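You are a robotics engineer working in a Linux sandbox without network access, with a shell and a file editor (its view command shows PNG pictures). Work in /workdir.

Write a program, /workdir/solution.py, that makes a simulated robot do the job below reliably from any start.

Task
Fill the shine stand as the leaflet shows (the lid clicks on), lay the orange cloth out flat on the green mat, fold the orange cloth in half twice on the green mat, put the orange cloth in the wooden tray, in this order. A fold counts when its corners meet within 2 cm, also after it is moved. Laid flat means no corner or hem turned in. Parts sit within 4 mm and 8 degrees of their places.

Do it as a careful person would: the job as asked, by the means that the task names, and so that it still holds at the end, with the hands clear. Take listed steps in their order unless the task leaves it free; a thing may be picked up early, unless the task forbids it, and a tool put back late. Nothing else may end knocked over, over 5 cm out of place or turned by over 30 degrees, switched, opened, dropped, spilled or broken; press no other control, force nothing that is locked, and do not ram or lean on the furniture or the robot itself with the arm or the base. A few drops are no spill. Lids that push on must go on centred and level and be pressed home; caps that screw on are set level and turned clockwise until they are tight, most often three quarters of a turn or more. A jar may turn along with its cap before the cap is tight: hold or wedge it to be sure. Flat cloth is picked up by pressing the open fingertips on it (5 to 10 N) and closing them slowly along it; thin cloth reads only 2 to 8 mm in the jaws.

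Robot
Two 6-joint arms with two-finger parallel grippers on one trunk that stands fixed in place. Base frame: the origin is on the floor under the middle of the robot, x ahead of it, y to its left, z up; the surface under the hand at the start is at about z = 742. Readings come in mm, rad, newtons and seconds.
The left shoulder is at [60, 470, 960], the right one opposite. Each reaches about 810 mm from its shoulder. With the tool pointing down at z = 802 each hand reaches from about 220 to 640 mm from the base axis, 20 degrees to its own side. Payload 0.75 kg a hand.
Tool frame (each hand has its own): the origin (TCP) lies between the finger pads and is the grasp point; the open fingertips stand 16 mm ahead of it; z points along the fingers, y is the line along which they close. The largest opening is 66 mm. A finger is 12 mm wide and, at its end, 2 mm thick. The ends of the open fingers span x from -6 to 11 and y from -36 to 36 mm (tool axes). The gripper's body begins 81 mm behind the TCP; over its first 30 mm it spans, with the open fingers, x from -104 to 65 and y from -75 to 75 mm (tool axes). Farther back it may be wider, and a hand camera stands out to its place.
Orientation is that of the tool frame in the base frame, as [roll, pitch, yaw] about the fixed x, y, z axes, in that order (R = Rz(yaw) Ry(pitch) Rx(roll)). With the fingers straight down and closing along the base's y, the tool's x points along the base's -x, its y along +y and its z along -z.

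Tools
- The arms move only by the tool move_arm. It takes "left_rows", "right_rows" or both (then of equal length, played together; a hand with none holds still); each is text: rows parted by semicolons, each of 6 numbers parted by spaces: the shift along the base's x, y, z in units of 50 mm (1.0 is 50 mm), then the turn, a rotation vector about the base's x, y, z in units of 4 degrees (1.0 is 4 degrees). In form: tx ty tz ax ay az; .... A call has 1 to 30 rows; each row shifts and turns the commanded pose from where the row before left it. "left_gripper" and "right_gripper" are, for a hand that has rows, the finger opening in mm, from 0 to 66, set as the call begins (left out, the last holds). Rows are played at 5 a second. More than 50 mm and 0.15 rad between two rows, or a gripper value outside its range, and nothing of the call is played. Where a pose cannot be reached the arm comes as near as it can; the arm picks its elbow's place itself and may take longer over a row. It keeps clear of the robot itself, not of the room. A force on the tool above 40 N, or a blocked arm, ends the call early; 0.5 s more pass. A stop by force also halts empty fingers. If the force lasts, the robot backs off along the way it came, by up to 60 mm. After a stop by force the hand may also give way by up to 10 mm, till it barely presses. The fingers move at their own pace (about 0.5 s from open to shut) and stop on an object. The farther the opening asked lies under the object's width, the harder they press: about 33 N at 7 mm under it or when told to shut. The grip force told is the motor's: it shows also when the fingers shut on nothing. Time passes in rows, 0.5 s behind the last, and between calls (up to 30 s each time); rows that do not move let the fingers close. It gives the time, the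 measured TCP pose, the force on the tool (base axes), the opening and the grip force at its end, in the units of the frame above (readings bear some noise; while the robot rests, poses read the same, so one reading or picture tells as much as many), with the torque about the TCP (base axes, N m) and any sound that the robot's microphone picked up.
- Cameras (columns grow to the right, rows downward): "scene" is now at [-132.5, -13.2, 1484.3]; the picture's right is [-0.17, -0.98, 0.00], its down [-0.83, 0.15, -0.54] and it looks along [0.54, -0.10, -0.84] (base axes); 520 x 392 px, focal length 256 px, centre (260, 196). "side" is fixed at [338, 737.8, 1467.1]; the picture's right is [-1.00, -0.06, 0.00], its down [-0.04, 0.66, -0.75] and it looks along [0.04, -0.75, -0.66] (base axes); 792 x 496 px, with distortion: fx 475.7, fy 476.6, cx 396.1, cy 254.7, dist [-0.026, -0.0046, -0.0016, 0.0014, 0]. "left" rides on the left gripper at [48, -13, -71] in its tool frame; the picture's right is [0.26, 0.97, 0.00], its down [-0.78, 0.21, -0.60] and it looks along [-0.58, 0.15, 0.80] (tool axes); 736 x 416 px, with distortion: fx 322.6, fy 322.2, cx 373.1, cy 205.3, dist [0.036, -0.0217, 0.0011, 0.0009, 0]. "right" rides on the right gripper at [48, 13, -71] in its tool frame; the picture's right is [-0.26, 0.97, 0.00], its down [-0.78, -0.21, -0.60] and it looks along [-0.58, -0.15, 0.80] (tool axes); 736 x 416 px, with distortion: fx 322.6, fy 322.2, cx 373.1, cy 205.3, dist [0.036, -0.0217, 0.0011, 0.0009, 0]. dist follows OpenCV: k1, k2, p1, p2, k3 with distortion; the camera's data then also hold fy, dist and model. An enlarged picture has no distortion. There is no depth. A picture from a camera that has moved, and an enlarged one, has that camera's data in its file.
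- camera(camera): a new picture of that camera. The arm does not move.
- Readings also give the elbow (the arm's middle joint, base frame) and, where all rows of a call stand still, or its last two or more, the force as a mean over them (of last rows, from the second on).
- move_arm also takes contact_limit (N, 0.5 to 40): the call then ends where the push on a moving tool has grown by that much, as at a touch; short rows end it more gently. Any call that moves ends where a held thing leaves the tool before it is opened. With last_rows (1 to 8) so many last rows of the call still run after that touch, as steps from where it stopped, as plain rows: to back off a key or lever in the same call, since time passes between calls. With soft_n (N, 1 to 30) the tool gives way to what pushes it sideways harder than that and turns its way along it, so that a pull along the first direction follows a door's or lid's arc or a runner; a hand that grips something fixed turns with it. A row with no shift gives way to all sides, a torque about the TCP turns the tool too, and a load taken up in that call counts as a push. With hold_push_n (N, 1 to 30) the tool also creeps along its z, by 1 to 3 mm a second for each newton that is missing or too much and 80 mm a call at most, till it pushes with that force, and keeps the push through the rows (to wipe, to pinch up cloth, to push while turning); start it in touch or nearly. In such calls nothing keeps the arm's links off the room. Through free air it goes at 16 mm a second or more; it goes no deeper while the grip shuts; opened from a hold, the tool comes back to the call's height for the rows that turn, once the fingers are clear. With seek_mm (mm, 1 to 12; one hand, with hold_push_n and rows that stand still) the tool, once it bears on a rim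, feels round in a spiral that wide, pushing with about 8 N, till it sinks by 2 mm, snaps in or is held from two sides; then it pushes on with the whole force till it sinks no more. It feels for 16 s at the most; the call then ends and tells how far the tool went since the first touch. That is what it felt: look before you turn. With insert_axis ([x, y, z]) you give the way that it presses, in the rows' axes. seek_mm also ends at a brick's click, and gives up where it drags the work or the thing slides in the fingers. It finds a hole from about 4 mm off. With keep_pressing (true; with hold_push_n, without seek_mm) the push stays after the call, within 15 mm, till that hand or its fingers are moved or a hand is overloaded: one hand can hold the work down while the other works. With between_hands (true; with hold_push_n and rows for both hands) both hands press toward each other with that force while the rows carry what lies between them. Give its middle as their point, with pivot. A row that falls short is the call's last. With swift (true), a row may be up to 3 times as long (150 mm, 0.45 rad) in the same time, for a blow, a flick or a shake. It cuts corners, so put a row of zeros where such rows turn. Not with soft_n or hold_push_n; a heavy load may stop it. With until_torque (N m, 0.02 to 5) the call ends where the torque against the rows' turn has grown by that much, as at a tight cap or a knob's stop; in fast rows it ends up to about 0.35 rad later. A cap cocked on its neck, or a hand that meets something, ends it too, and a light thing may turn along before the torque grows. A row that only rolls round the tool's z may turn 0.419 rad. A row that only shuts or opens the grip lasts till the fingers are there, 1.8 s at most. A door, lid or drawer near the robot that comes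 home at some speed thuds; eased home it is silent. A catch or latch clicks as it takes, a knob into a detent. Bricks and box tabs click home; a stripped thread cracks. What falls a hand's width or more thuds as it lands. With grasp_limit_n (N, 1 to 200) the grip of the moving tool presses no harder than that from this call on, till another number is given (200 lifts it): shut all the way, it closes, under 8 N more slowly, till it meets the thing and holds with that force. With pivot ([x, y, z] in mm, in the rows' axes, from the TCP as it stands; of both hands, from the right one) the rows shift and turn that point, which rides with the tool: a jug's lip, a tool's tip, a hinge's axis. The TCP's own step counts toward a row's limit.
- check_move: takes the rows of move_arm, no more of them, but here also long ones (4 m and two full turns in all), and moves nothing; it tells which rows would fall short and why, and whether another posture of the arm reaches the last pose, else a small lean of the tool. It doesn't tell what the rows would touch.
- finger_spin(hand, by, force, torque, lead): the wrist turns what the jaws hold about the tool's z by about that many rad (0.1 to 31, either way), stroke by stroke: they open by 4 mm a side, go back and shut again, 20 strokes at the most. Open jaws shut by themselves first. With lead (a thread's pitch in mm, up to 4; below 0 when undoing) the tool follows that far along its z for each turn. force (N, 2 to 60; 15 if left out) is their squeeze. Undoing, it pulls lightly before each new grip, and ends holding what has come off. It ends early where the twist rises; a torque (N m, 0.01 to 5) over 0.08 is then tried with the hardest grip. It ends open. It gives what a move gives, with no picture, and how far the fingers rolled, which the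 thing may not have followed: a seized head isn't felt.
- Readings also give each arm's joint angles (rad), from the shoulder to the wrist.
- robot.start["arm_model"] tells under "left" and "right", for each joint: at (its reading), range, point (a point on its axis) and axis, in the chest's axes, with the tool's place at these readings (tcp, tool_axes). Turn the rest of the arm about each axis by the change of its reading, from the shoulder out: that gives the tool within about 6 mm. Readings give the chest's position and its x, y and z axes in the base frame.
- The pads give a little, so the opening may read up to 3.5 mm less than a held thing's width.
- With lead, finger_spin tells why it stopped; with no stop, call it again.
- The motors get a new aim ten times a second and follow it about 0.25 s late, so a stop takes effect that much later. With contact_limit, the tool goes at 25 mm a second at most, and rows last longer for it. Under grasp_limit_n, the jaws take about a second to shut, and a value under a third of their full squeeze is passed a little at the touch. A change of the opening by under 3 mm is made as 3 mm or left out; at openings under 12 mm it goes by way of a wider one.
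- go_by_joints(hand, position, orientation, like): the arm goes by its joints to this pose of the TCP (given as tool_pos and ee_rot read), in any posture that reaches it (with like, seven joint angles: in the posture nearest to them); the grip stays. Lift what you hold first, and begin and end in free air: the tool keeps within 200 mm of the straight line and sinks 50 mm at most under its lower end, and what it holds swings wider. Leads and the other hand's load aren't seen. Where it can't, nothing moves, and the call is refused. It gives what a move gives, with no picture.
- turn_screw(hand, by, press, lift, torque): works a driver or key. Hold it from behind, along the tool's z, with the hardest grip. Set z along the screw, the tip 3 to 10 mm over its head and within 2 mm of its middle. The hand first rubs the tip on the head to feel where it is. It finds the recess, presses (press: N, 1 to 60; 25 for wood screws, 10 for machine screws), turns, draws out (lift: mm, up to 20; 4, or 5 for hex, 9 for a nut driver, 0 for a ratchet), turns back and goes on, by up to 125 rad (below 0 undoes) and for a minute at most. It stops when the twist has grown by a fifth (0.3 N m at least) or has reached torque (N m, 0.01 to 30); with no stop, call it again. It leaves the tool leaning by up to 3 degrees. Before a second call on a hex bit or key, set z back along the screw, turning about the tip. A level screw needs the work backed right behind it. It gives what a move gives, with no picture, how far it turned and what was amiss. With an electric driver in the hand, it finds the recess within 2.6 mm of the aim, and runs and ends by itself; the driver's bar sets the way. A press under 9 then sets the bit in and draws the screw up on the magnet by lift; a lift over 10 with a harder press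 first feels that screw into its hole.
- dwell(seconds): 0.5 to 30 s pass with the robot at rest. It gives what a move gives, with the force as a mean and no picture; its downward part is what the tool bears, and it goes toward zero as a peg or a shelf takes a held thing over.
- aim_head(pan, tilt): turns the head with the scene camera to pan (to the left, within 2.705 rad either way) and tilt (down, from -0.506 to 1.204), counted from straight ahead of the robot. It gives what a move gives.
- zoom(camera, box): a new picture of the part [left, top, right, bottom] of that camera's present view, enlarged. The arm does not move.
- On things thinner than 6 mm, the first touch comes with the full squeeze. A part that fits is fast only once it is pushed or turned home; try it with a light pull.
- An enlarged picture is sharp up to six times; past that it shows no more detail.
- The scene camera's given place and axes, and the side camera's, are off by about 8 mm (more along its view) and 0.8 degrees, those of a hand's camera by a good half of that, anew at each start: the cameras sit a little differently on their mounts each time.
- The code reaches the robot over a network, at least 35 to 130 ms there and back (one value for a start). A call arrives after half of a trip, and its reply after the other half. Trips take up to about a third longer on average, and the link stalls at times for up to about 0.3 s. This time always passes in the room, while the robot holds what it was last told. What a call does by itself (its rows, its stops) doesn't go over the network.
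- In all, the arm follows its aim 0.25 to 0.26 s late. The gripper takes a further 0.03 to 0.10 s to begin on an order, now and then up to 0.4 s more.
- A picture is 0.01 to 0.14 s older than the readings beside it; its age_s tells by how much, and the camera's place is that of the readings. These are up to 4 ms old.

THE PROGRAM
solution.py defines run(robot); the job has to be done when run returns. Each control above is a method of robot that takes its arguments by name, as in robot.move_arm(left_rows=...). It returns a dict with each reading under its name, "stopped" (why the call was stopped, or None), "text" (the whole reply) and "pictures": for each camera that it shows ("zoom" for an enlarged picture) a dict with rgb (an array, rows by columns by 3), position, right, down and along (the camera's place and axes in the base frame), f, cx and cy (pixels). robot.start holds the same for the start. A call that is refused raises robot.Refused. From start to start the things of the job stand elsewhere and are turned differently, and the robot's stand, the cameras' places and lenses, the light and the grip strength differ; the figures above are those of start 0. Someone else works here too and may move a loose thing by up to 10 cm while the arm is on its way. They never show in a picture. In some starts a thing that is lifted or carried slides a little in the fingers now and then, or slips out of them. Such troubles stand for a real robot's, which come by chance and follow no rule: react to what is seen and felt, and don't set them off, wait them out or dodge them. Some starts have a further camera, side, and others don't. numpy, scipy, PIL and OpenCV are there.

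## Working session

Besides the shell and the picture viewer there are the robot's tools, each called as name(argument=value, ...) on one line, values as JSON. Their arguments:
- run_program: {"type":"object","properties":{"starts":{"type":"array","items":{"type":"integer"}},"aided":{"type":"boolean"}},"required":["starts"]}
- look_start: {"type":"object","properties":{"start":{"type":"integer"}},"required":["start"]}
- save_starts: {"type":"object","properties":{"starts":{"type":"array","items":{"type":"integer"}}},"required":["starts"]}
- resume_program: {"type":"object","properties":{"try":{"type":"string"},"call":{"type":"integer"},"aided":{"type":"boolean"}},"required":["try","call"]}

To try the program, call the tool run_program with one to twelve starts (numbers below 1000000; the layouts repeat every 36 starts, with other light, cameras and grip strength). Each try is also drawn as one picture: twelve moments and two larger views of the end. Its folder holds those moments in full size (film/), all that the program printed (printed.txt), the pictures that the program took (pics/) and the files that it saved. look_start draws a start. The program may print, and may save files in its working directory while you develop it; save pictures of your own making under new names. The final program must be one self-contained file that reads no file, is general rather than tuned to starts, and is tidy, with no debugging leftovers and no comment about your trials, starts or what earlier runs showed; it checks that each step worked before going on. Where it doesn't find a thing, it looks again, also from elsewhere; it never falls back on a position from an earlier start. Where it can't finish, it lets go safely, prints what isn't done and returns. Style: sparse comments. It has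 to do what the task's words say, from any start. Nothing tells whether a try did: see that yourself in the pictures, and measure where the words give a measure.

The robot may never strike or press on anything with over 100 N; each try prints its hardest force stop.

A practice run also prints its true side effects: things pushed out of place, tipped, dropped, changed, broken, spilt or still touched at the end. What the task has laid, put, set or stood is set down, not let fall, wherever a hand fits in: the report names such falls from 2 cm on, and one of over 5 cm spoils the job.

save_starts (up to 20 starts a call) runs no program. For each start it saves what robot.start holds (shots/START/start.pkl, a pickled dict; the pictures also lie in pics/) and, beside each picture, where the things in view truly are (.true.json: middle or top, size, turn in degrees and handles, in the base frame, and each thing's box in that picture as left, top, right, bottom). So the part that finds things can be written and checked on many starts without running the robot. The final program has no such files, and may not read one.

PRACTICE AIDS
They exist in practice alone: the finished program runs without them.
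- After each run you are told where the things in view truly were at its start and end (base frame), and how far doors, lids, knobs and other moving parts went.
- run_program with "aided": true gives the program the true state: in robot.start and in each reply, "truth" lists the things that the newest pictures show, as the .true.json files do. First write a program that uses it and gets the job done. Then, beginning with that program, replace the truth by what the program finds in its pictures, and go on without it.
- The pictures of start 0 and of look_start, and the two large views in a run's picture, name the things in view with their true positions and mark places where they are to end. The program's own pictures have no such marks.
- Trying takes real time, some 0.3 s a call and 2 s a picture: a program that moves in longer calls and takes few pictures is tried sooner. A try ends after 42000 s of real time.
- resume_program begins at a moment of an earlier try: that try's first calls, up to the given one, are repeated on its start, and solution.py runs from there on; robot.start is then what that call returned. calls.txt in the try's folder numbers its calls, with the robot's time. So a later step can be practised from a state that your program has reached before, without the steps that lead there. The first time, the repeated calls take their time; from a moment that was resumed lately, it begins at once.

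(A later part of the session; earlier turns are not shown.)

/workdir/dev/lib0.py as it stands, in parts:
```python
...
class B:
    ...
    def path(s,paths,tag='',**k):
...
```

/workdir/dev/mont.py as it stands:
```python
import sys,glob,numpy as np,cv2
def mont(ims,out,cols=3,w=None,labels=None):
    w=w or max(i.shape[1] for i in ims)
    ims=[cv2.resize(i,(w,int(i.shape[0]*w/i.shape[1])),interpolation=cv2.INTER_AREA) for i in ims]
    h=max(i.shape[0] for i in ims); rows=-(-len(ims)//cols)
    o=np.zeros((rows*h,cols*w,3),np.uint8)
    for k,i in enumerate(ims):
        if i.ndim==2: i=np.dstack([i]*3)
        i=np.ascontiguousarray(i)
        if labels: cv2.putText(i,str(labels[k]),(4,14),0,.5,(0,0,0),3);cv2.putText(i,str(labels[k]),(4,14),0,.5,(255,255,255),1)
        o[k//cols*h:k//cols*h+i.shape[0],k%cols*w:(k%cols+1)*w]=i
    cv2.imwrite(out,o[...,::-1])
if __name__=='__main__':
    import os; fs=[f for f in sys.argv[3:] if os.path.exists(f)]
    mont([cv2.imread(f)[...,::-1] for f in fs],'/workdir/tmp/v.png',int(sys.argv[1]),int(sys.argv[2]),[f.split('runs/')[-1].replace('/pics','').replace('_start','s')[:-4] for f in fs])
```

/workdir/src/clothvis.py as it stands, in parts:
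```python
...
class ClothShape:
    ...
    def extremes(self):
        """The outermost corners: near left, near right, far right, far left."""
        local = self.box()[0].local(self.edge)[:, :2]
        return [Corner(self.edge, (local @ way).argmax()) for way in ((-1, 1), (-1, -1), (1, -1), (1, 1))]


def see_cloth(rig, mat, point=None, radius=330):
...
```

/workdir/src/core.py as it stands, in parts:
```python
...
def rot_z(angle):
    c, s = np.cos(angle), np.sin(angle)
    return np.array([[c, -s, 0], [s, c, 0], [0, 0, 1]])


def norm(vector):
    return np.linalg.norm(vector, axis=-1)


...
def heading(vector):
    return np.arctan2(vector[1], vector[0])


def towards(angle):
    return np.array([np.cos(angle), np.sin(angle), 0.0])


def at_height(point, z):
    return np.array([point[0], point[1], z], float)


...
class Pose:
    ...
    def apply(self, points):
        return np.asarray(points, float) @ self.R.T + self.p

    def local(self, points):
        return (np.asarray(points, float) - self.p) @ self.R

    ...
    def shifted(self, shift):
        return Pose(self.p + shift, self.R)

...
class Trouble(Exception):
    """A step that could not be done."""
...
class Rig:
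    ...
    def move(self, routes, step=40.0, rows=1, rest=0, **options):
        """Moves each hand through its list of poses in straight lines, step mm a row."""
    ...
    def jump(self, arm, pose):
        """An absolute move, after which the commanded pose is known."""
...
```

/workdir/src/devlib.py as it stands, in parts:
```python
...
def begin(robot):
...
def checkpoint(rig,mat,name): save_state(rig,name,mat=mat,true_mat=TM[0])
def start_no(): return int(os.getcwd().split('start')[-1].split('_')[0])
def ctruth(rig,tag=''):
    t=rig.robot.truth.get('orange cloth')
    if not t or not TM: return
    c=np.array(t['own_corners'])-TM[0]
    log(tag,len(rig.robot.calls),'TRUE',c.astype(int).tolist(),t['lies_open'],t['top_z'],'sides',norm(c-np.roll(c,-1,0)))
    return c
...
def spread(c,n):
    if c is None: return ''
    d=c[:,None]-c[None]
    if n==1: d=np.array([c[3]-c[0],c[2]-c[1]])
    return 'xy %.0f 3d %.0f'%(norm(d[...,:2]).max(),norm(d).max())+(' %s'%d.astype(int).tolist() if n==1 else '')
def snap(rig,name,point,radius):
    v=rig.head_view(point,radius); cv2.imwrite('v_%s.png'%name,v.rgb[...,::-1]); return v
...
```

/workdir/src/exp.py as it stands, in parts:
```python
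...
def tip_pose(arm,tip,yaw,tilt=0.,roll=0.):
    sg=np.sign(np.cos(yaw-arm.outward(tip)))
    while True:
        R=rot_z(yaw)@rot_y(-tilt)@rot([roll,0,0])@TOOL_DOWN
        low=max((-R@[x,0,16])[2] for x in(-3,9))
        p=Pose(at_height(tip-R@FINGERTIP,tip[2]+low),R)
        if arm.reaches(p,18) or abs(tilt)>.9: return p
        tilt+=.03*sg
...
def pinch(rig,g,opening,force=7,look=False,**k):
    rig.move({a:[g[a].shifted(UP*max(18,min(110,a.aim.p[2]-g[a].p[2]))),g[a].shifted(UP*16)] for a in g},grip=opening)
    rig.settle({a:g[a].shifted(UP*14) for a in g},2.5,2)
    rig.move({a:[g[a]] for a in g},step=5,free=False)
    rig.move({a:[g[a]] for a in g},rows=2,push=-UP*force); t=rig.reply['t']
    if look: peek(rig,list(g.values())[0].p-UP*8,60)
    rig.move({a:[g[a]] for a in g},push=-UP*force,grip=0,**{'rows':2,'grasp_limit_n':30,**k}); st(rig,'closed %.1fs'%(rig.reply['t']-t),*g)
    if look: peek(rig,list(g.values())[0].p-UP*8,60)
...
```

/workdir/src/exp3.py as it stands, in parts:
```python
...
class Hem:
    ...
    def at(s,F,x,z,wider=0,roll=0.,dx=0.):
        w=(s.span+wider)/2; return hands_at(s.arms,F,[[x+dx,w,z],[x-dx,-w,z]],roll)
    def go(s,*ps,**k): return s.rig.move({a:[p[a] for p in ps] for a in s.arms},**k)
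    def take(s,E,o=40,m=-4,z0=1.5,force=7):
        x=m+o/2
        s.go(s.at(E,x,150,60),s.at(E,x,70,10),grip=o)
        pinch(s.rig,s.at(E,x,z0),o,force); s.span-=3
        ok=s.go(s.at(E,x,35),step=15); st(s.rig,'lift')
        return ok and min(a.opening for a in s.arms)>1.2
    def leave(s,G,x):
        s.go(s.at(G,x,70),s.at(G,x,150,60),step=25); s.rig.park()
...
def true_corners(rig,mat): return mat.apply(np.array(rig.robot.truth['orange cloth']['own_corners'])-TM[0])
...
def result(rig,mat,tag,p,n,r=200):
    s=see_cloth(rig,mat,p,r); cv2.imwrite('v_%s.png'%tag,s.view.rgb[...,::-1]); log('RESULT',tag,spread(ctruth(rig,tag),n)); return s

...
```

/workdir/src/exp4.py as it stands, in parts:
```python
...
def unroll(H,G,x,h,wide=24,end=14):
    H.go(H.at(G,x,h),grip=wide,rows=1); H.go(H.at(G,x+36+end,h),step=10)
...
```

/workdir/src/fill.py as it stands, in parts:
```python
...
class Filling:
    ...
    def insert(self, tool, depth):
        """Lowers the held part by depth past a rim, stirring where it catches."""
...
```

View /workdir/tmp/v.png

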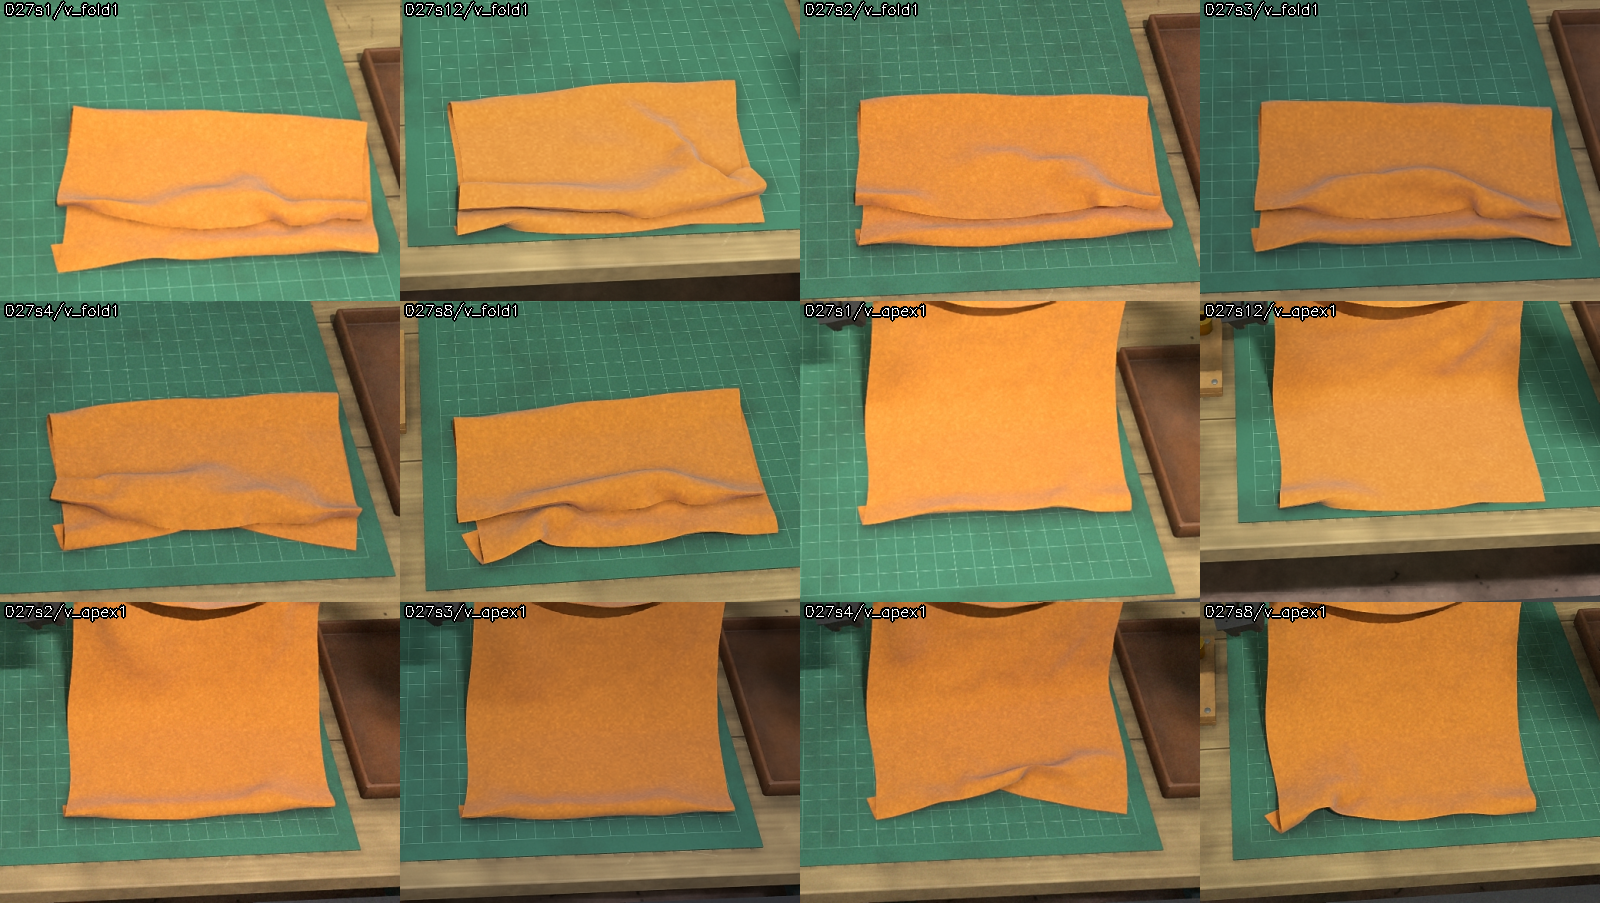

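```bash
cd /workdir; cat dev/t_pair.py | head -40; cat src/clear.py; cat dev/sum.sh; grep -E "closed|span|TR|close" runs/030_start0/log.txt runs/030_start10/log.txt | cut -c1-170
```

```text
import sys; sys.path.insert(0,'/workdir/src')
from devlib import *
from pair import *
from scipy.spatial import cKDTree
def info(g,o=40):
    P=hand_points(o); (a,pa),(b,pb)=g.items()
    gap=cKDTree(pa.apply(P)).query(pb.apply(P))[0].min()
    return 'gap %.0f '%gap+' | '.join('%s back %s over %.0f q %s body %.0f low %.0f'%(x.side[0],np.degrees(np.arcsin(-p.R[:2,2])).round(),x.overreach(p.p-p.R[:,2]*200,p.R[:,2]),np.round(x.joints_for(p)[[1,3,4,5]],2).tolist(),clearance(p,[Solid(Pose([-120,0,0]),(300,700),0,870)],P),p.apply(np.concatenate(HAND_BODY))[:,2].min()-742) for x,p in g.items())
if __name__=='__main__':
  for n in (1,12):
    rig,ex=pickle.load(open('/workdir/cache/%d.pkl'%n,'rb')); mat=ex['mat']; L,R=rig.arms; print(n,mat.p)
    y=np.clip(-150-mat.p[1],-55,55); E=Pose(mat.apply([0,y,0]),mat.R)
    for x,z in ((-172,1.5),(170,346),(140,330),(120,320),(60,250)):
        t=time.time(); g=hands_at((L,R),E,[[x,127,z],[x,-127,z]]); print(x,z,info(g),round(time.time()-t,3))
    x0=max(mat.p[0]-205,300); yl=mat.p[1]+y+145; ys=min(mat.p[1]+200,110)
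    for yy,z in ((yl-16,2),(ys,150),(ys-110,15),(ys-160,15),(ys,300)):
        E=Pose([x0+84,yy,742],rot_z(-np.pi/2)); print(round(yy),z,info(hands_at((R,L),E,[[0,66,z],[0,-66,z]])))
from core import *

# ---------------------------------------------------------------- clearance

class Solid:
    """An upright box with rounded upright edges, from the table to top; a cylinder if half is zero."""

    def __init__(self, pose, half, radius, top):
        self.pose, self.half, self.radius, self.top = pose, np.array(half, float), radius, top

    def distance(self, points):
        side = box_distance(self.pose.local(points), self.half, self.radius)
        above = points[:, 2] - self.top
        return np.where((side > 0) & (above > 0), np.hypot(side, above), np.maximum(side, above))


def post(point, radius, top):
    return Solid(Pose(point), (0, 0), radius, top)


def block(low, high, pitch=14.0):
    axes = [np.linspace(a, b, int(np.ceil(abs(b - a) / pitch)) + 1) for a, b in zip(low, high)]
    return np.stack(np.meshgrid(*axes), -1).reshape(-1, 3)


HAND_BODY = [block((-38, -76, -112), (32, 76, -78)), block((-110, -24, -160), (-38, 24, -81)),
             block((30, -30, -90), (64, 30, -56)), block((-40, -38, -230), (36, 38, -112), 24)]


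def hand_pieces(opening):
    """The hand as convex clouds of points in the tool's frame."""
    finger = np.concatenate([block((-5 - 0.32 * back, opening / 2, 16 - back),
                                   (10 + 0.28 * back, opening / 2 + min(2.5 + 0.57 * back, 42), 16 - back), 7)
                             for back in (0, 4, 9, 16, 25, 36, 49, 64, 80)])
    return [finger, finger * [1, -1, 1]] + HAND_BODY


def hand_points(opening):
    return np.concatenate(hand_pieces(opening))


def hide_arm(view, arm):
    """Marks what the arm covers in a picture from the head."""
    shoulder, elbow, wrist = (block(point - 35, point + 35, 70) + arm.calibration[12:]
                              for point in arm.chain(arm.joints + arm.calibration[:6])[1][1:4])
    links = [np.r_[shoulder, elbow], np.r_[elbow, wrist]]
    for points in links + [arm.pose.apply(piece) for piece in hand_pieces(arm.opening)]:
        cv2.fillConvexPoly(view.hidden, cv2.convexHull(np.int32(np.clip(view.project(points), -9999, 9999))), 1)


def clearance(pose, solids, points):
    points = pose.apply(points)
    return min([solid.distance(points).min() for solid in solids], default=999.0)
#!/bin/bash
for d in $(ls -dv /workdir/runs/$1_*); do echo "${d##*_start}: $(grep -E 'ALL|TROUBLE|STOPPED|REFUSED|TEXT|RESULT' $d/log.txt | grep -v snap | sed 's/stopped in row//; s/; the commanded.*//; s/, approached as far.*(row/ (row/' | cut -c1-${2:-90} | head -8 | tr '\n' '|') $(grep -A20 Traceback $d/printed.txt | tail -3)"; done
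runs/030_start0/log.txt:closed 1.2s 12 l 3.5 -0.3 -0.2 F3 -5 11 o2.3 r -1.0 -2.3 -0.0 F-2 -1 9 o2.3
runs/030_start0/log.txt:flat 21 TRUE [[159, 134, 2], [158, -157, 1], [-193, -170, 1], [-191, 122, 1]] 1.0 754.0 sides [291.  351.2 292.  350.2]
runs/030_start0/log.txt:closed 1.1s 26 l 0.6 0.0 -0.3 F-1 4 12 o2.3 r 0.1 0.3 -0.4 F-2 -2 14 o2.3
runs/030_start0/log.txt:apex 29 TRUE [[37, 127, 2], [29, -160, 1], [-149, -166, 139], [-149, 117, 139]] 0.57 896.0 sides [287.1 225.3 283.  231.2]
runs/030_start0/log.txt:TR end     f    9  77  top  -11  18  bot    3   1  | f    7  64  top   15  14  bot    0   1
runs/030_start0/log.txt:fold1 37 TRUE [[40, 128, 1], [29, -161, 1], [44, -157, 14], [26, 134, 18]] 0.51 760.0 sides [289.2  20.2 291.6  22.8]
runs/030_start0/log.txt:span 127.28916393760363
runs/030_start0/log.txt:closed 1.2s 44 r 1.1 -0.9 -0.4 F0 -2 12 o0.0 l 1.2 -0.2 -0.8 F0 -2 11 o5.5
runs/030_start10/log.txt:closed 5.8s 11 l 1.8 0.2 0.5 F-1 2 10 o3.4 r -1.7 1.6 -0.9 F-2 -1 10 o2.3
runs/030_start10/log.txt:flat 20 TRUE [[159, 141, 2], [157, -150, 1], [-194, -163, 1], [-194, 130, 1]] 0.99 753.0 sides [291.  351.2 293.  353.2]
runs/030_start10/log.txt:closed 1.2s 25 l 1.5 0.7 0.1 F-1 3 12 o2.3 r -0.5 -0.2 -0.6 F0 -1 13 o2.3
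runs/030_start10/log.txt:apex 28 TRUE [[48, 134, 2], [37, -154, 1], [-142, -159, 139], [-140, 125, 138]] 0.56 894.0 sides [288.2 226.1 284.  232.2]
runs/030_start10/log.txt:TR regrip  f  -10   9  top  -11  17  bot    3   1  | f  -10   9  top   -9   4  bot   -1   1
runs/030_start10/log.txt:TR back    f  -89  20  top  -89  34  bot    3   2  | f  -88  20  top  -87  15  bot   -1   1
runs/030_start10/log.txt:TR set     f  -12  13  top  -10  22  bot    4   2  | f  -15   9  top  -15   4  bot   -4   2
runs/030_start10/log.txt:TR end     f  -15  63  top    3   5  bot    4   1  | f  -16  59  top   13  13  bot   -3   1
runs/030_start10/log.txt:fold1 46 TRUE [[52, 135, 1], [34, -159, 1], [50, -154, 13], [51, 140, 5]] 0.52 757.0 sides [294.6  20.6 294.1   6.5]
runs/030_start10/log.txt:span 127.49348176951449
runs/030_start10/log.txt:closed 1.3s 53 r 2.2 -3.2 -0.8 F1 -1 10 o0.0 l 0.4 -1.3 -0.6 F2 -4 9 o8.4
```

```bash
cd /workdir; cat > src/exp5.py <<'EOF'
from exp4 import *
def flat3(rig,mat,o=40,m=-4,side=16,yc=-160):
    L,R=rig.arms
    for k in range(3):
        s=see_cloth(rig,mat)
        cs=sorted([c for c in s.corners if c.angle<2 and c.bluntness<5],key=lambda c:c.p[0])
        pairs=[(a,b) for a in cs for b in cs if 230<(b.index-a.index)%len(s.edge)<340]
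        a,b=min(pairs,key=lambda p:p[0].p[0]+p[1].p[0]-(p[0].p[1]-p[1].p[1]))
        g={}
        for arm,c,sg in((L,a,1),(R,b,-1)):
            h=c.inward+sg*np.pi/4
            g[arm]=tip_pose(arm,c.p+towards(h)*(m+o/2)+towards(h-sg*np.pi/2)*side+UP*1.5,h+sg*np.pi/2)
        pinch(rig,g,o)
        ok=rig.move({a:[g[a].shifted(UP*40)] for a in g},step=15); st(rig,'lift')
        if ok and min(L.opening,R.opening)>1.2: break
        rig.move({a:[a.aim.shifted(UP*60)] for a in g},grip=36)
        for a in g: rig.jump(a,a.home)
    H=Hem(rig,(L,R),254); G=mat@Pose([-222,np.clip(yc-mat.p[1],-66,48),0]); far=392-max(0,(norm((G.apply([392,127,0])-L.shoulder)[:2])-790)*1.3)
    H.go(H.at(G,170,200),H.at(G,230,350),H.at(G,far,346),step=30,rest=7)
    H.go(H.at(G,far,329),H.at(G,far-60,274),H.at(G,66,40),H.at(G,41,12),step=25)
    H.go(H.at(G,36,1.5),rows=2,free=False); H.go(H.at(G,36,1.5),push=-UP*3)
    H.go(H.at(G,12,1.5),grip=o+4,rows=2,push=-UP*3); H.leave(G,12)
    s=see_cloth(rig,mat); ctruth(rig,'flat'); cv2.imwrite('v_flat.png',s.view.rgb[...,::-1]); return s
def frame(a,b): return Pose(at_height((a+b)/2,MAT_Z),rot_z(heading(a-b)-np.pi/2))
def over(H,G,r,T,h,x=-30):
    H.go(H.at(G,x-.6*r,.8*T),H.at(G,x-.3*r,.56*T),H.at(G,x-.09*r,.3*T),H.at(G,x,h),step=15)
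def g1(rig,mat,s,dy=-8,turn=2,h=18,x=-32,wide=24,end=18):
    L,R=rig.arms; nl,nr,fr,fl=[c.p for c in s.extremes()]; E=frame(nl,nr); H=Hem(rig,(L,R),norm(nl-nr)-32)
    if not H.take(E): raise Trouble('pinch')
    W=Pose([522,-165,MAT_Z]); r=133; T=140; xh=-314+.43*T
    H.go(H.at(W,(W.local(E.p)[0]+16+xh)/2,T*.7),H.at(W,xh,T),H.at(W,-36-r,T),step=20,rest=2)
    snap(rig,'f1apex',W.apply([-60,0,0]),230); ctruth(rig,'apex'); c=true_corners(rig,mat); B=frame(c[0],c[1]); G=B@Pose([0,dy,0],rot_z(rad(turn)))
    over(H,G,r,T,h,x); unroll(H,G,x,h,wide,end)
    H.go({a:a.aim.shifted(UP*50) for a in H.arms},step=15); H.leave(G,0)
    return result(rig,mat,'fold1',G.apply([-85,0,0]),1)
def on_edge(s,F,x,sign):
    q=F.local(s.edge); q=q[(abs(q[:,0]-x)<5)&(q[:,1]*sign>0)]; return at_height(F.apply([x,sign*(sign*q[:,1]).max(),0]),MAT_Z)
def rel(rig,mat,tag):
    c=true_corners(rig,mat); t=rig.robot.truth['orange cloth']
    log('RESULT',tag,spread(c,2),'NR,NL,FL',(c[[2,3,0]]-c[1]).round().astype(int).tolist(),t['lies_open'],t['top_z'])
def g2(rig,mat,s,near=22,far=18,h=21,x=-32,wide=26,end=18,o=40,m=-4):
    L,R=rig.arms; nl,nr,fr,fl=[c.p for c in s.extremes()]; S=frame(nl,nr); c=true_corners(rig,mat)
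    a,b=on_edge(s,S,S.local(c[[0,3]])[:,0].min()-far,1),on_edge(s,S,near,1)
    E=frame(a,b); H=Hem(rig,(R,L),norm(a-b)); log('span',H.span,a,b); corner=E.local(c[[0,3]].mean(0))
    ok=H.take(E,o,m,2.5); log('RESULT grip %.1f %.1f'%(R.opening,L.opening))
    if not ok: raise Trouble('pinch')
    r=103; T=110; xf=150; xh=xf-254+.43*T
    H.go(H.at(E,(16+xh)/2,T*.7),H.at(E,xh,T),H.at(E,xf-36-r,T),step=20,rest=2)
    snap(rig,'f2apex',E.apply([xf-60,0,0]),200); ctruth(rig,'apex'); c=true_corners(rig,mat)
    G=E@Pose(at_height(E.local(c[[1,2]].mean(0))-corner,0))
    over(H,G,r,T,h,x); st(rig,'over'); unroll(H,G,x,h,wide,end)
    H.go({a:a.aim.shifted(UP*50) for a in H.arms},step=15); H.leave(G,0)
    s=see_cloth(rig,mat,G.apply([-70,0,0]),140); cv2.imwrite('v_fold2.png',s.view.rgb[...,::-1]); rel(rig,mat,'fold2'); return s
EOF
cat > solution.py <<'EOF'
import sys; sys.path.insert(0,'/workdir/src')
from exp5 import *
def run(robot):
    rig,mat=begin(robot); n=start_no()
    try:
        s=flat3(rig,mat); checkpoint(rig,mat,'flat')
        s=g1(rig,mat,s); checkpoint(rig,mat,'fold1')
        s=g2(rig,mat,s); checkpoint(rig,mat,'fold2')
    except Trouble as e: log('TROUBLE',e)
EOF
```

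```text
(no output)
```

run_program(starts=[1,2,3,4,8,16], aided=true)

```text
start 1: the program ran to its end; ended at 97 s after 56 calls; force stops 0; side effects: none; picture: runs/031_start1/film.png
truly, at the start (base frame, mm): small wax tin middle [241.0, 160.0, 754.0], turned 138.0 degrees; white lotion bottle middle [260.0, 334.0, 775.0], turned 57.0 degrees; red shine brush middle [347.0, 161.0, 756.0], turned 128.0 degrees; dauber middle [355.0, 330.0, 797.0], turned -90.0 degrees; blue tin lid middle [252.0, 263.0, 745.0], turned 96.0 degrees; orange cloth middle [457.0, -59.0, 753.0], its own corners [[545.0, 43.0, 744.0], [607.0, -102.0, 743.0], [417.0, -199.0, 743.0], [280.0, 29.0, 743.0]], 52% lying open; green mat top [445.0, -100.0, 742.0], turned -90.0 degrees; wooden tray top [415.0, -450.0, 745.0], turned -90.0 degrees; cork filler middle [410.0, 450.0, 762.0], turned 0.0 degrees; steel shank middle [305.0, 450.0, 762.0], turned 0.0 degrees; dark heel lift middle [410.0, 541.0, 763.0], turned -90.0 degrees; steel toe plate middle [516.0, 538.0, 761.0], turned -90.0 degrees; pale heel lift middle [305.0, 541.0, 763.0], turned -90.0 degrees; pale heel lift middle [410.0, 636.0, 763.0], turned -90.0 degrees; ribbed top piece middle [515.0, 636.0, 763.0], turned -90.0 degrees; dark heel lift middle [305.0, 636.0, 763.0], turned -90.0 degrees
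truly, at the end (base frame, mm): small wax tin middle [241.0, 160.0, 754.0], turned 138.0 degrees; white lotion bottle middle [260.0, 334.0, 775.0], turned 57.0 degrees; red shine brush middle [347.0, 161.0, 756.0], turned 128.0 degrees; dauber middle [355.0, 330.0, 797.0], turned -90.0 degrees; blue tin lid middle [252.0, 263.0, 745.0], turned 96.0 degrees; orange cloth middle [439.0, -116.0, 749.0], its own corners [[405.0, -86.0, 750.0], [525.0, -171.0, 743.0], [537.0, -175.0, 752.0], [519.0, -191.0, 752.0]], 26% lying open; green mat top [445.0, -100.0, 742.0], turned -90.0 degrees; wooden tray top [415.0, -450.0, 745.0], turned -90.0 degrees; steel shank middle [305.0, 450.0, 762.0], turned 0.0 degrees; pale heel lift middle [305.0, 541.0, 763.0], turned -90.0 degrees; cork filler middle [410.0, 450.0, 762.0], turned 0.0 degrees; dark heel lift middle [410.0, 541.0, 763.0], turned -90.0 degrees; wooden tray middle [415.0, -450.0, 753.0], turned -90.0 degrees; dark heel lift middle [305.0, 636.0, 763.0], turned -90.0 degrees; pale heel lift middle [410.0, 636.0, 763.0], turned -90.0 degrees; steel toe plate middle [516.0, 538.0, 761.0], turned -90.0 degrees

start 2: the program ran to its end; ended at 95 s after 51 calls; force stops 0; side effects: none; picture: runs/031_start2/film.png
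truly, at the start (base frame, mm): small wax tin middle [346.0, 220.0, 754.0], turned -91.0 degrees; white lotion bottle middle [277.0, 337.0, 775.0], turned 16.0 degrees; red shine brush middle [412.0, 205.0, 755.0], turned -93.0 degrees; dauber middle [405.0, 330.0, 797.0], turned -90.0 degrees; blue tin lid middle [487.0, 374.0, 745.0], turned 3.0 degrees; orange cloth middle [465.0, -57.0, 753.0], its own corners [[538.0, 55.0, 744.0], [622.0, -76.0, 743.0], [438.0, -206.0, 743.0], [276.0, 5.0, 743.0]], 52% lying open; green mat top [495.0, -100.0, 742.0], turned -90.0 degrees; wooden tray top [465.0, -450.0, 745.0], turned -90.0 degrees; steel shank middle [355.0, 450.0, 762.0], turned 0.0 degrees; cork filler middle [460.0, 450.0, 762.0], turned 0.0 degrees
truly, at the end (base frame, mm): small wax tin middle [346.0, 220.0, 754.0], turned -91.0 degrees; white lotion bottle middle [277.0, 337.0, 775.0], turned 16.0 degrees; red shine brush middle [412.0, 205.0, 755.0], turned -93.0 degrees; dauber middle [405.0, 330.0, 797.0], turned -90.0 degrees; blue tin lid middle [487.0, 374.0, 745.0], turned 3.0 degrees; orange cloth middle [448.0, -118.0, 748.0], its own corners [[544.0, -153.0, 765.0], [536.0, -159.0, 743.0], [552.0, -163.0, 754.0], [527.0, -178.0, 755.0]], 27% lying open; green mat top [495.0, -100.0, 742.0], turned -90.0 degrees; wooden tray top [465.0, -450.0, 745.0], turned -90.0 degrees; steel shank middle [355.0, 450.0, 762.0], turned 0.0 degrees; pale heel lift middle [355.0, 541.0, 763.0], turned -90.0 degrees; dark heel lift middle [355.0, 636.0, 763.0], turned -90.0 degrees; cork filler middle [460.0, 450.0, 762.0], turned 0.0 degrees; dark heel lift middle [460.0, 541.0, 763.0], turned -90.0 degrees; wooden tray middle [465.0, -450.0, 753.0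], turned -90.0 degrees; pale heel lift middle [460.0, 636.0, 763.0], turned -90.0 degrees; steel toe plate middle [566.0, 538.0, 761.0], turned -90.0 degrees

start 3: the program ran to its end; ended at 79 s after 42 calls; force stops 0; side effects: sh cloth is still touched; picture: runs/031_start3/film.png
truly, at the start (base frame, mm): small wax tin middle [305.0, 183.0, 754.0], turned 148.0 degrees; white lotion bottle middle [502.0, 366.0, 775.0], turned 154.0 degrees; red shine brush middle [406.0, 233.0, 755.0], turned -81.0 degrees; dauber middle [405.0, 330.0, 797.0], turned -90.0 degrees; blue tin lid middle [332.0, 305.0, 745.0], turned -2.0 degrees; orange cloth middle [461.0, -102.0, 753.0], its own corners [[550.0, -2.0, 744.0], [613.0, -147.0, 743.0], [410.0, -242.0, 743.0], [287.0, -8.0, 743.0]], 52% lying open; green mat top [495.0, -100.0, 742.0], turned -90.0 degrees; wooden tray top [465.0, -450.0, 745.0], turned -90.0 degrees; steel shank middle [355.0, 450.0, 762.0], turned 0.0 degrees; cork filler middle [460.0, 450.0, 762.0], turned 0.0 degrees; pale heel lift middle [355.0, 541.0, 763.0], turned -90.0 degrees; dark heel lift middle [460.0, 541.0, 763.0], turned -90.0 degrees
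truly, at the end (base frame, mm): small wax tin middle [305.0, 183.0, 754.0], turned 148.0 degrees; white lotion bottle middle [502.0, 366.0, 775.0], turned 154.0 degrees; red shine brush middle [406.0, 233.0, 755.0], turned -81.0 degrees; dauber middle [405.0, 330.0, 797.0], turned -90.0 degrees; blue tin lid middle [332.0, 305.0, 745.0], turned -2.0 degrees; orange cloth middle [440.0, -138.0, 749.0], its own corners [[527.0, 14.0, 745.0], [516.0, -276.0, 747.0], [519.0, -283.0, 760.0], [508.0, 15.0, 759.0]], 48% lying open; green mat top [495.0, -100.0, 742.0], turned -90.0 degrees; wooden tray top [465.0, -450.0, 745.0], turned -90.0 degrees; leaflet middle [829.0, 100.0, 873.0], turned -90.0 degrees; wooden tray middle [465.0, -450.0, 753.0], turned -90.0 degrees

start 4: the program ran to its end; ended at 106 s after 56 calls; force stops 0; side effects: none; picture: runs/031_start4/film.png
truly, at the start (base frame, mm): small wax tin middle [480.0, 358.0, 754.0], turned 55.0 degrees; white lotion bottle middle [297.0, 305.0, 775.0], turned -129.0 degrees; red shine brush middle [370.0, 193.0, 755.0], turned 87.0 degrees; dauber middle [405.0, 330.0, 797.0], turned -90.0 degrees; blue tin lid middle [298.0, 380.0, 745.0], turned 7.0 degrees; orange cloth middle [519.0, -73.0, 753.0], its own corners [[587.0, 42.0, 745.0], [676.0, -89.0, 743.0], [500.0, -219.0, 743.0], [331.0, -14.0, 743.0]], 52% lying open; green mat top [495.0, -100.0, 742.0], turned -90.0 degrees; wooden tray top [465.0, -450.0, 745.0], turned -90.0 degrees; cork filler middle [460.0, 450.0, 762.0], turned 0.0 degrees; steel shank middle [355.0, 450.0, 762.0], turned 0.0 degrees; dark heel lift middle [460.0, 541.0, 763.0], turned -90.0 degrees; pale heel lift middle [355.0, 541.0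, 763.0], turned -90.0 degrees; steel toe plate middle [566.0, 538.0, 761.0], turned -90.0 degrees
truly, at the end (base frame, mm): small wax tin middle [480.0, 358.0, 754.0], turned 55.0 degrees; white lotion bottle middle [297.0, 305.0, 775.0], turned -129.0 degrees; red shine brush middle [370.0, 193.0, 755.0], turned 87.0 degrees; dauber middle [405.0, 330.0, 797.0], turned -90.0 degrees; blue tin lid middle [298.0, 380.0, 745.0], turned 7.0 degrees; orange cloth middle [439.0, -113.0, 748.0], its own corners [[538.0, -136.0, 759.0], [521.0, -147.0, 743.0], [537.0, -148.0, 745.0], [512.0, -155.0, 746.0]], 27% lying open; green mat top [495.0, -100.0, 742.0], turned -90.0 degrees; wooden tray top [465.0, -450.0, 745.0], turned -90.0 degrees; steel shank middle [355.0, 450.0, 762.0], turned 0.0 degrees; pale heel lift middle [355.0, 541.0, 763.0], turned -90.0 degrees; dark heel lift middle [355.0, 636.0, 763.0], turned -90.0 degrees; cork filler middle [460.0, 450.0, 762.0], turned 0.0 degrees; dark heel lift middle [460.0, 541.0, 763.0], turned -90.0 degrees; wooden tray middle [465.0, -450.0, 753.0], turned -90.0 degrees; pale heel lift middle [460.0, 636.0, 763.0], turned -90.0 degrees; steel toe plate middle [566.0, 538.0, 761.0], turned -90.0 degrees

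start 8: the program ran to its end; ended at 97 s after 51 calls; force stops 0; side effects: none; picture: runs/031_start8/film.png
truly, at the start (base frame, mm): small wax tin middle [295.0, 96.0, 754.0], turned 152.0 degrees; white lotion bottle middle [288.0, 283.0, 775.0], turned -95.0 degrees; red shine brush middle [386.0, 135.0, 755.0], turned 112.0 degrees; dauber middle [405.0, 230.0, 797.0], turned -90.0 degrees; blue tin lid middle [295.0, 210.0, 745.0], turned -87.0 degrees; orange cloth middle [543.0, -167.0, 753.0], its own corners [[643.0, -81.0, 744.0], [688.0, -232.0, 743.0], [471.0, -297.0, 743.0], [381.0, -54.0, 743.0]], 52% lying open; green mat top [495.0, -200.0, 742.0], turned -90.0 degrees; wooden tray top [465.0, -550.0, 745.0], turned -90.0 degrees; steel shank middle [355.0, 350.0, 762.0], turned 0.0 degrees; cork filler middle [460.0, 350.0, 762.0], turned 0.0 degrees; pale heel lift middle [355.0, 441.0, 763.0], turned -90.0 degrees
truly, at the end (base frame, mm): small wax tin middle [295.0, 96.0, 754.0], turned 152.0 degrees; white lotion bottle middle [288.0, 283.0, 775.0], turned -95.0 degrees; red shine brush middle [386.0, 135.0, 755.0], turned 112.0 degrees; dauber middle [405.0, 230.0, 797.0], turned -90.0 degrees; blue tin lid middle [295.0, 210.0, 745.0], turned -87.0 degrees; orange cloth middle [412.0, -144.0, 749.0], its own corners [[355.0, -73.0, 763.0], [510.0, -182.0, 743.0], [520.0, -187.0, 747.0], [499.0, -212.0, 746.0]], 25% lying open; green mat top [495.0, -200.0, 742.0], turned -90.0 degrees; wooden tray top [465.0, -550.0, 745.0], turned -90.0 degrees; pale heel lift middle [355.0, 441.0, 763.0], turned -90.0 degrees; dark heel lift middle [355.0, 536.0, 763.0], turned -90.0 degrees; steel shank middle [355.0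, 350.0, 762.0], turned 0.0 degrees; dark heel lift middle [460.0, 441.0, 763.0], turned -90.0 degrees; pale heel lift middle [460.0, 536.0, 763.0], turned -90.0 degrees; cork filler middle [460.0, 350.0, 762.0], turned 0.0 degrees; wooden tray middle [465.0, -550.0, 753.0], turned -90.0 degrees; steel toe plate middle [566.0, 438.0, 761.0], turned -90.0 degrees

start 16: the program ran to its end; ended at 103 s after 53 calls; force stops 0; side effects: none; picture: runs/031_start16/film.png
truly, at the start (base frame, mm): small wax tin middle [370.0, 123.0, 754.0], turned -35.0 degrees; white lotion bottle middle [333.0, 210.0, 775.0], turned 98.0 degrees; red shine brush middle [458.0, 164.0, 755.0], turned -83.0 degrees; dauber middle [455.0, 280.0, 797.0], turned -90.0 degrees; blue tin lid middle [340.0, 331.0, 745.0], turned -174.0 degrees; orange cloth middle [585.0, -178.0, 753.0], its own corners [[694.0, -101.0, 744.0], [722.0, -257.0, 743.0], [508.0, -303.0, 743.0], [433.0, -51.0, 743.0]], 52% lying open; green mat top [545.0, -150.0, 742.0], turned -90.0 degrees; wooden tray top [515.0, -500.0, 745.0], turned -90.0 degrees; steel shank middle [405.0, 400.0, 762.0], turned 0.0 degrees; cork filler middle [510.0, 400.0, 762.0], turned 0.0 degrees
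truly, at the end (base frame, mm): small wax tin middle [370.0, 123.0, 754.0], turned -35.0 degrees; white lotion bottle middle [333.0, 210.0, 775.0], turned 98.0 degrees; red shine brush middle [458.0, 164.0, 755.0], turned -83.0 degrees; dauber middle [455.0, 280.0, 797.0], turned -90.0 degrees; blue tin lid middle [340.0, 331.0, 745.0], turned -174.0 degrees; orange cloth middle [431.0, -116.0, 749.0], its own corners [[455.0, -57.0, 760.0], [515.0, -158.0, 743.0], [536.0, -148.0, 756.0], [502.0, -162.0, 756.0]], 27% lying open; green mat top [545.0, -150.0, 742.0], turned -90.0 degrees; wooden tray top [515.0, -500.0, 745.0], turned -90.0 degrees; pale heel lift middle [405.0, 491.0, 763.0], turned -90.0 degrees; steel shank middle [405.0, 400.0, 762.0], turned 0.0 degrees; dark heel lift middle [405.0, 586.0, 763.0], turned -90.0 degrees; dark heel lift middle [510.0, 491.0, 763.0], turned -90.0 degrees; cork filler middle [510.0, 400.0, 762.0], turned 0.0 degrees; pale heel lift middle [510.0, 586.0, 763.0], turned -90.0 degrees; wooden tray middle [515.0, -500.0, 753.0], turned -90.0 degrees; steel toe plate middle [616.0, 488.0, 761.0], turned -90.0 degrees
```

```bash
cd /workdir; dev/sum.sh 031 110; grep -hE "^flat|^span" runs/031*/log.txt | cut -c1-110; python3 dev/mont.py 4 400 runs/031_start*/v_fold1.png runs/031_start*/v_fold2.png
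```

```text
1: TEXT close 14 gap 999 body 1|TEXT close 15 gap 999 body 1|TEXT close 16 gap 999 body -23|TEXT close 17 gap 999 body -10|TEXT close 21 gap 999 body -5|TEXT close 22 gap 999 body -5|TEXT close 23 gap 999 body -5|TEXT 24 left hand out of reach (row 1: the arm would meet the robot's body; short by 3.0 mm and 0.0 rad)| 
2: RESULT fold1 xy 15 3d 24 [[-15, -3, 18], [7, -8, 16]]|RESULT grip 4.5 6.9|RESULT fold2 xy 30 3d 32 NR,NL,FL [[16, -4, 11], [-9, -19, 12], [8, 6, 22]] 0.27 770.0| 
3: RESULT fold1 xy 17 3d 23 [[-17, 0, 16], [1, -7, 14]]|RESULT grip 0.0 3.6|TROUBLE pinch| 
4: RESULT fold1 xy 39 3d 40 [[-39, -6, 5], [-7, -7, 13]]|TEXT close 40 gap 6 body 9|TEXT close 41 gap 6 body 9|TEXT close 42 gap 6 body 9|TEXT close 43 gap 6 body 9|TEXT close 44 gap 6 body 9|TEXT close 45 gap 6 body 9|TEXT close 46 gap 7 body 10| 
8: RESULT fold1 xy 18 3d 26 [[-18, -3, 19], [-2, -6, 17]]|RESULT grip 2.2 3.0|RESULT fold2 xy 201 3d 201 NR,NL,FL [[10, -5, 4], [-11, -30, 3], [-156, 107, 20]] 0.25 785.0| 
16: RESULT fold1 xy 40 3d 41 [[-40, 1, 8], [11, 2, 14]]|TEXT close 38 gap 7 body 8|TEXT close 39 gap 9 body 8|TEXT close 40 gap 7 body 8|TEXT close 41 gap 7 body 8|TEXT close 42 gap 7 body 8|TEXT close 43 gap 10 body 7|RESULT grip 2.6 4.2| 
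flat 20 TRUE [[146, 102, 2], [145, -190, 1], [-207, -205, 1], [-206, 85, 1]] 0.99 753.0 sides [292.  352.3 290
span 116.61238428529532 [502.8  -8.5 742. ] [386.3 -12.7 742. ]
flat 21 TRUE [[133, 146, 2], [136, -142, 1], [-209, -162, 1], [-209, 125, 3]] 0.98 756.0 sides [288.  345.6 28
span 84.88913318504575 [461.1  10.6 742. ] [376.8   0.6 742. ]
flat 20 TRUE [[143, 103, 3], [142, -188, 1], [-208, -204, 1], [-207, 89, 1]] 0.98 754.0 sides [291.  350.4 293
span 117.20099007295156 [505. -10. 742.] [387.9 -12.  742. ]
flat 20 TRUE [[144, 107, 2], [142, -181, 6], [-207, -200, 1], [-208, 93, 1]] 0.99 753.0 sides [288.  349.6 293
span 119.3014837663882 [503.7 -10.5 742. ] [384.5 -14.3 742. ]
flat 22 TRUE [[141, 109, 3], [147, -182, 1], [-203, -204, 1], [-209, 91, 1]] 0.99 754.0 sides [291.1 350.7 295
span 83.01489184616148 [461.1   0.8 742. ] [378.2  -3.  742. ]
flat 20 TRUE [[141, 193, 1], [142, -98, 1], [-207, -113, 1], [-211, 182, 1]] 1.0 753.0 sides [291.  349.3 295.
span 116.58959886337558 [503.4 -13.  742. ] [386.8 -14.5 742. ]
```

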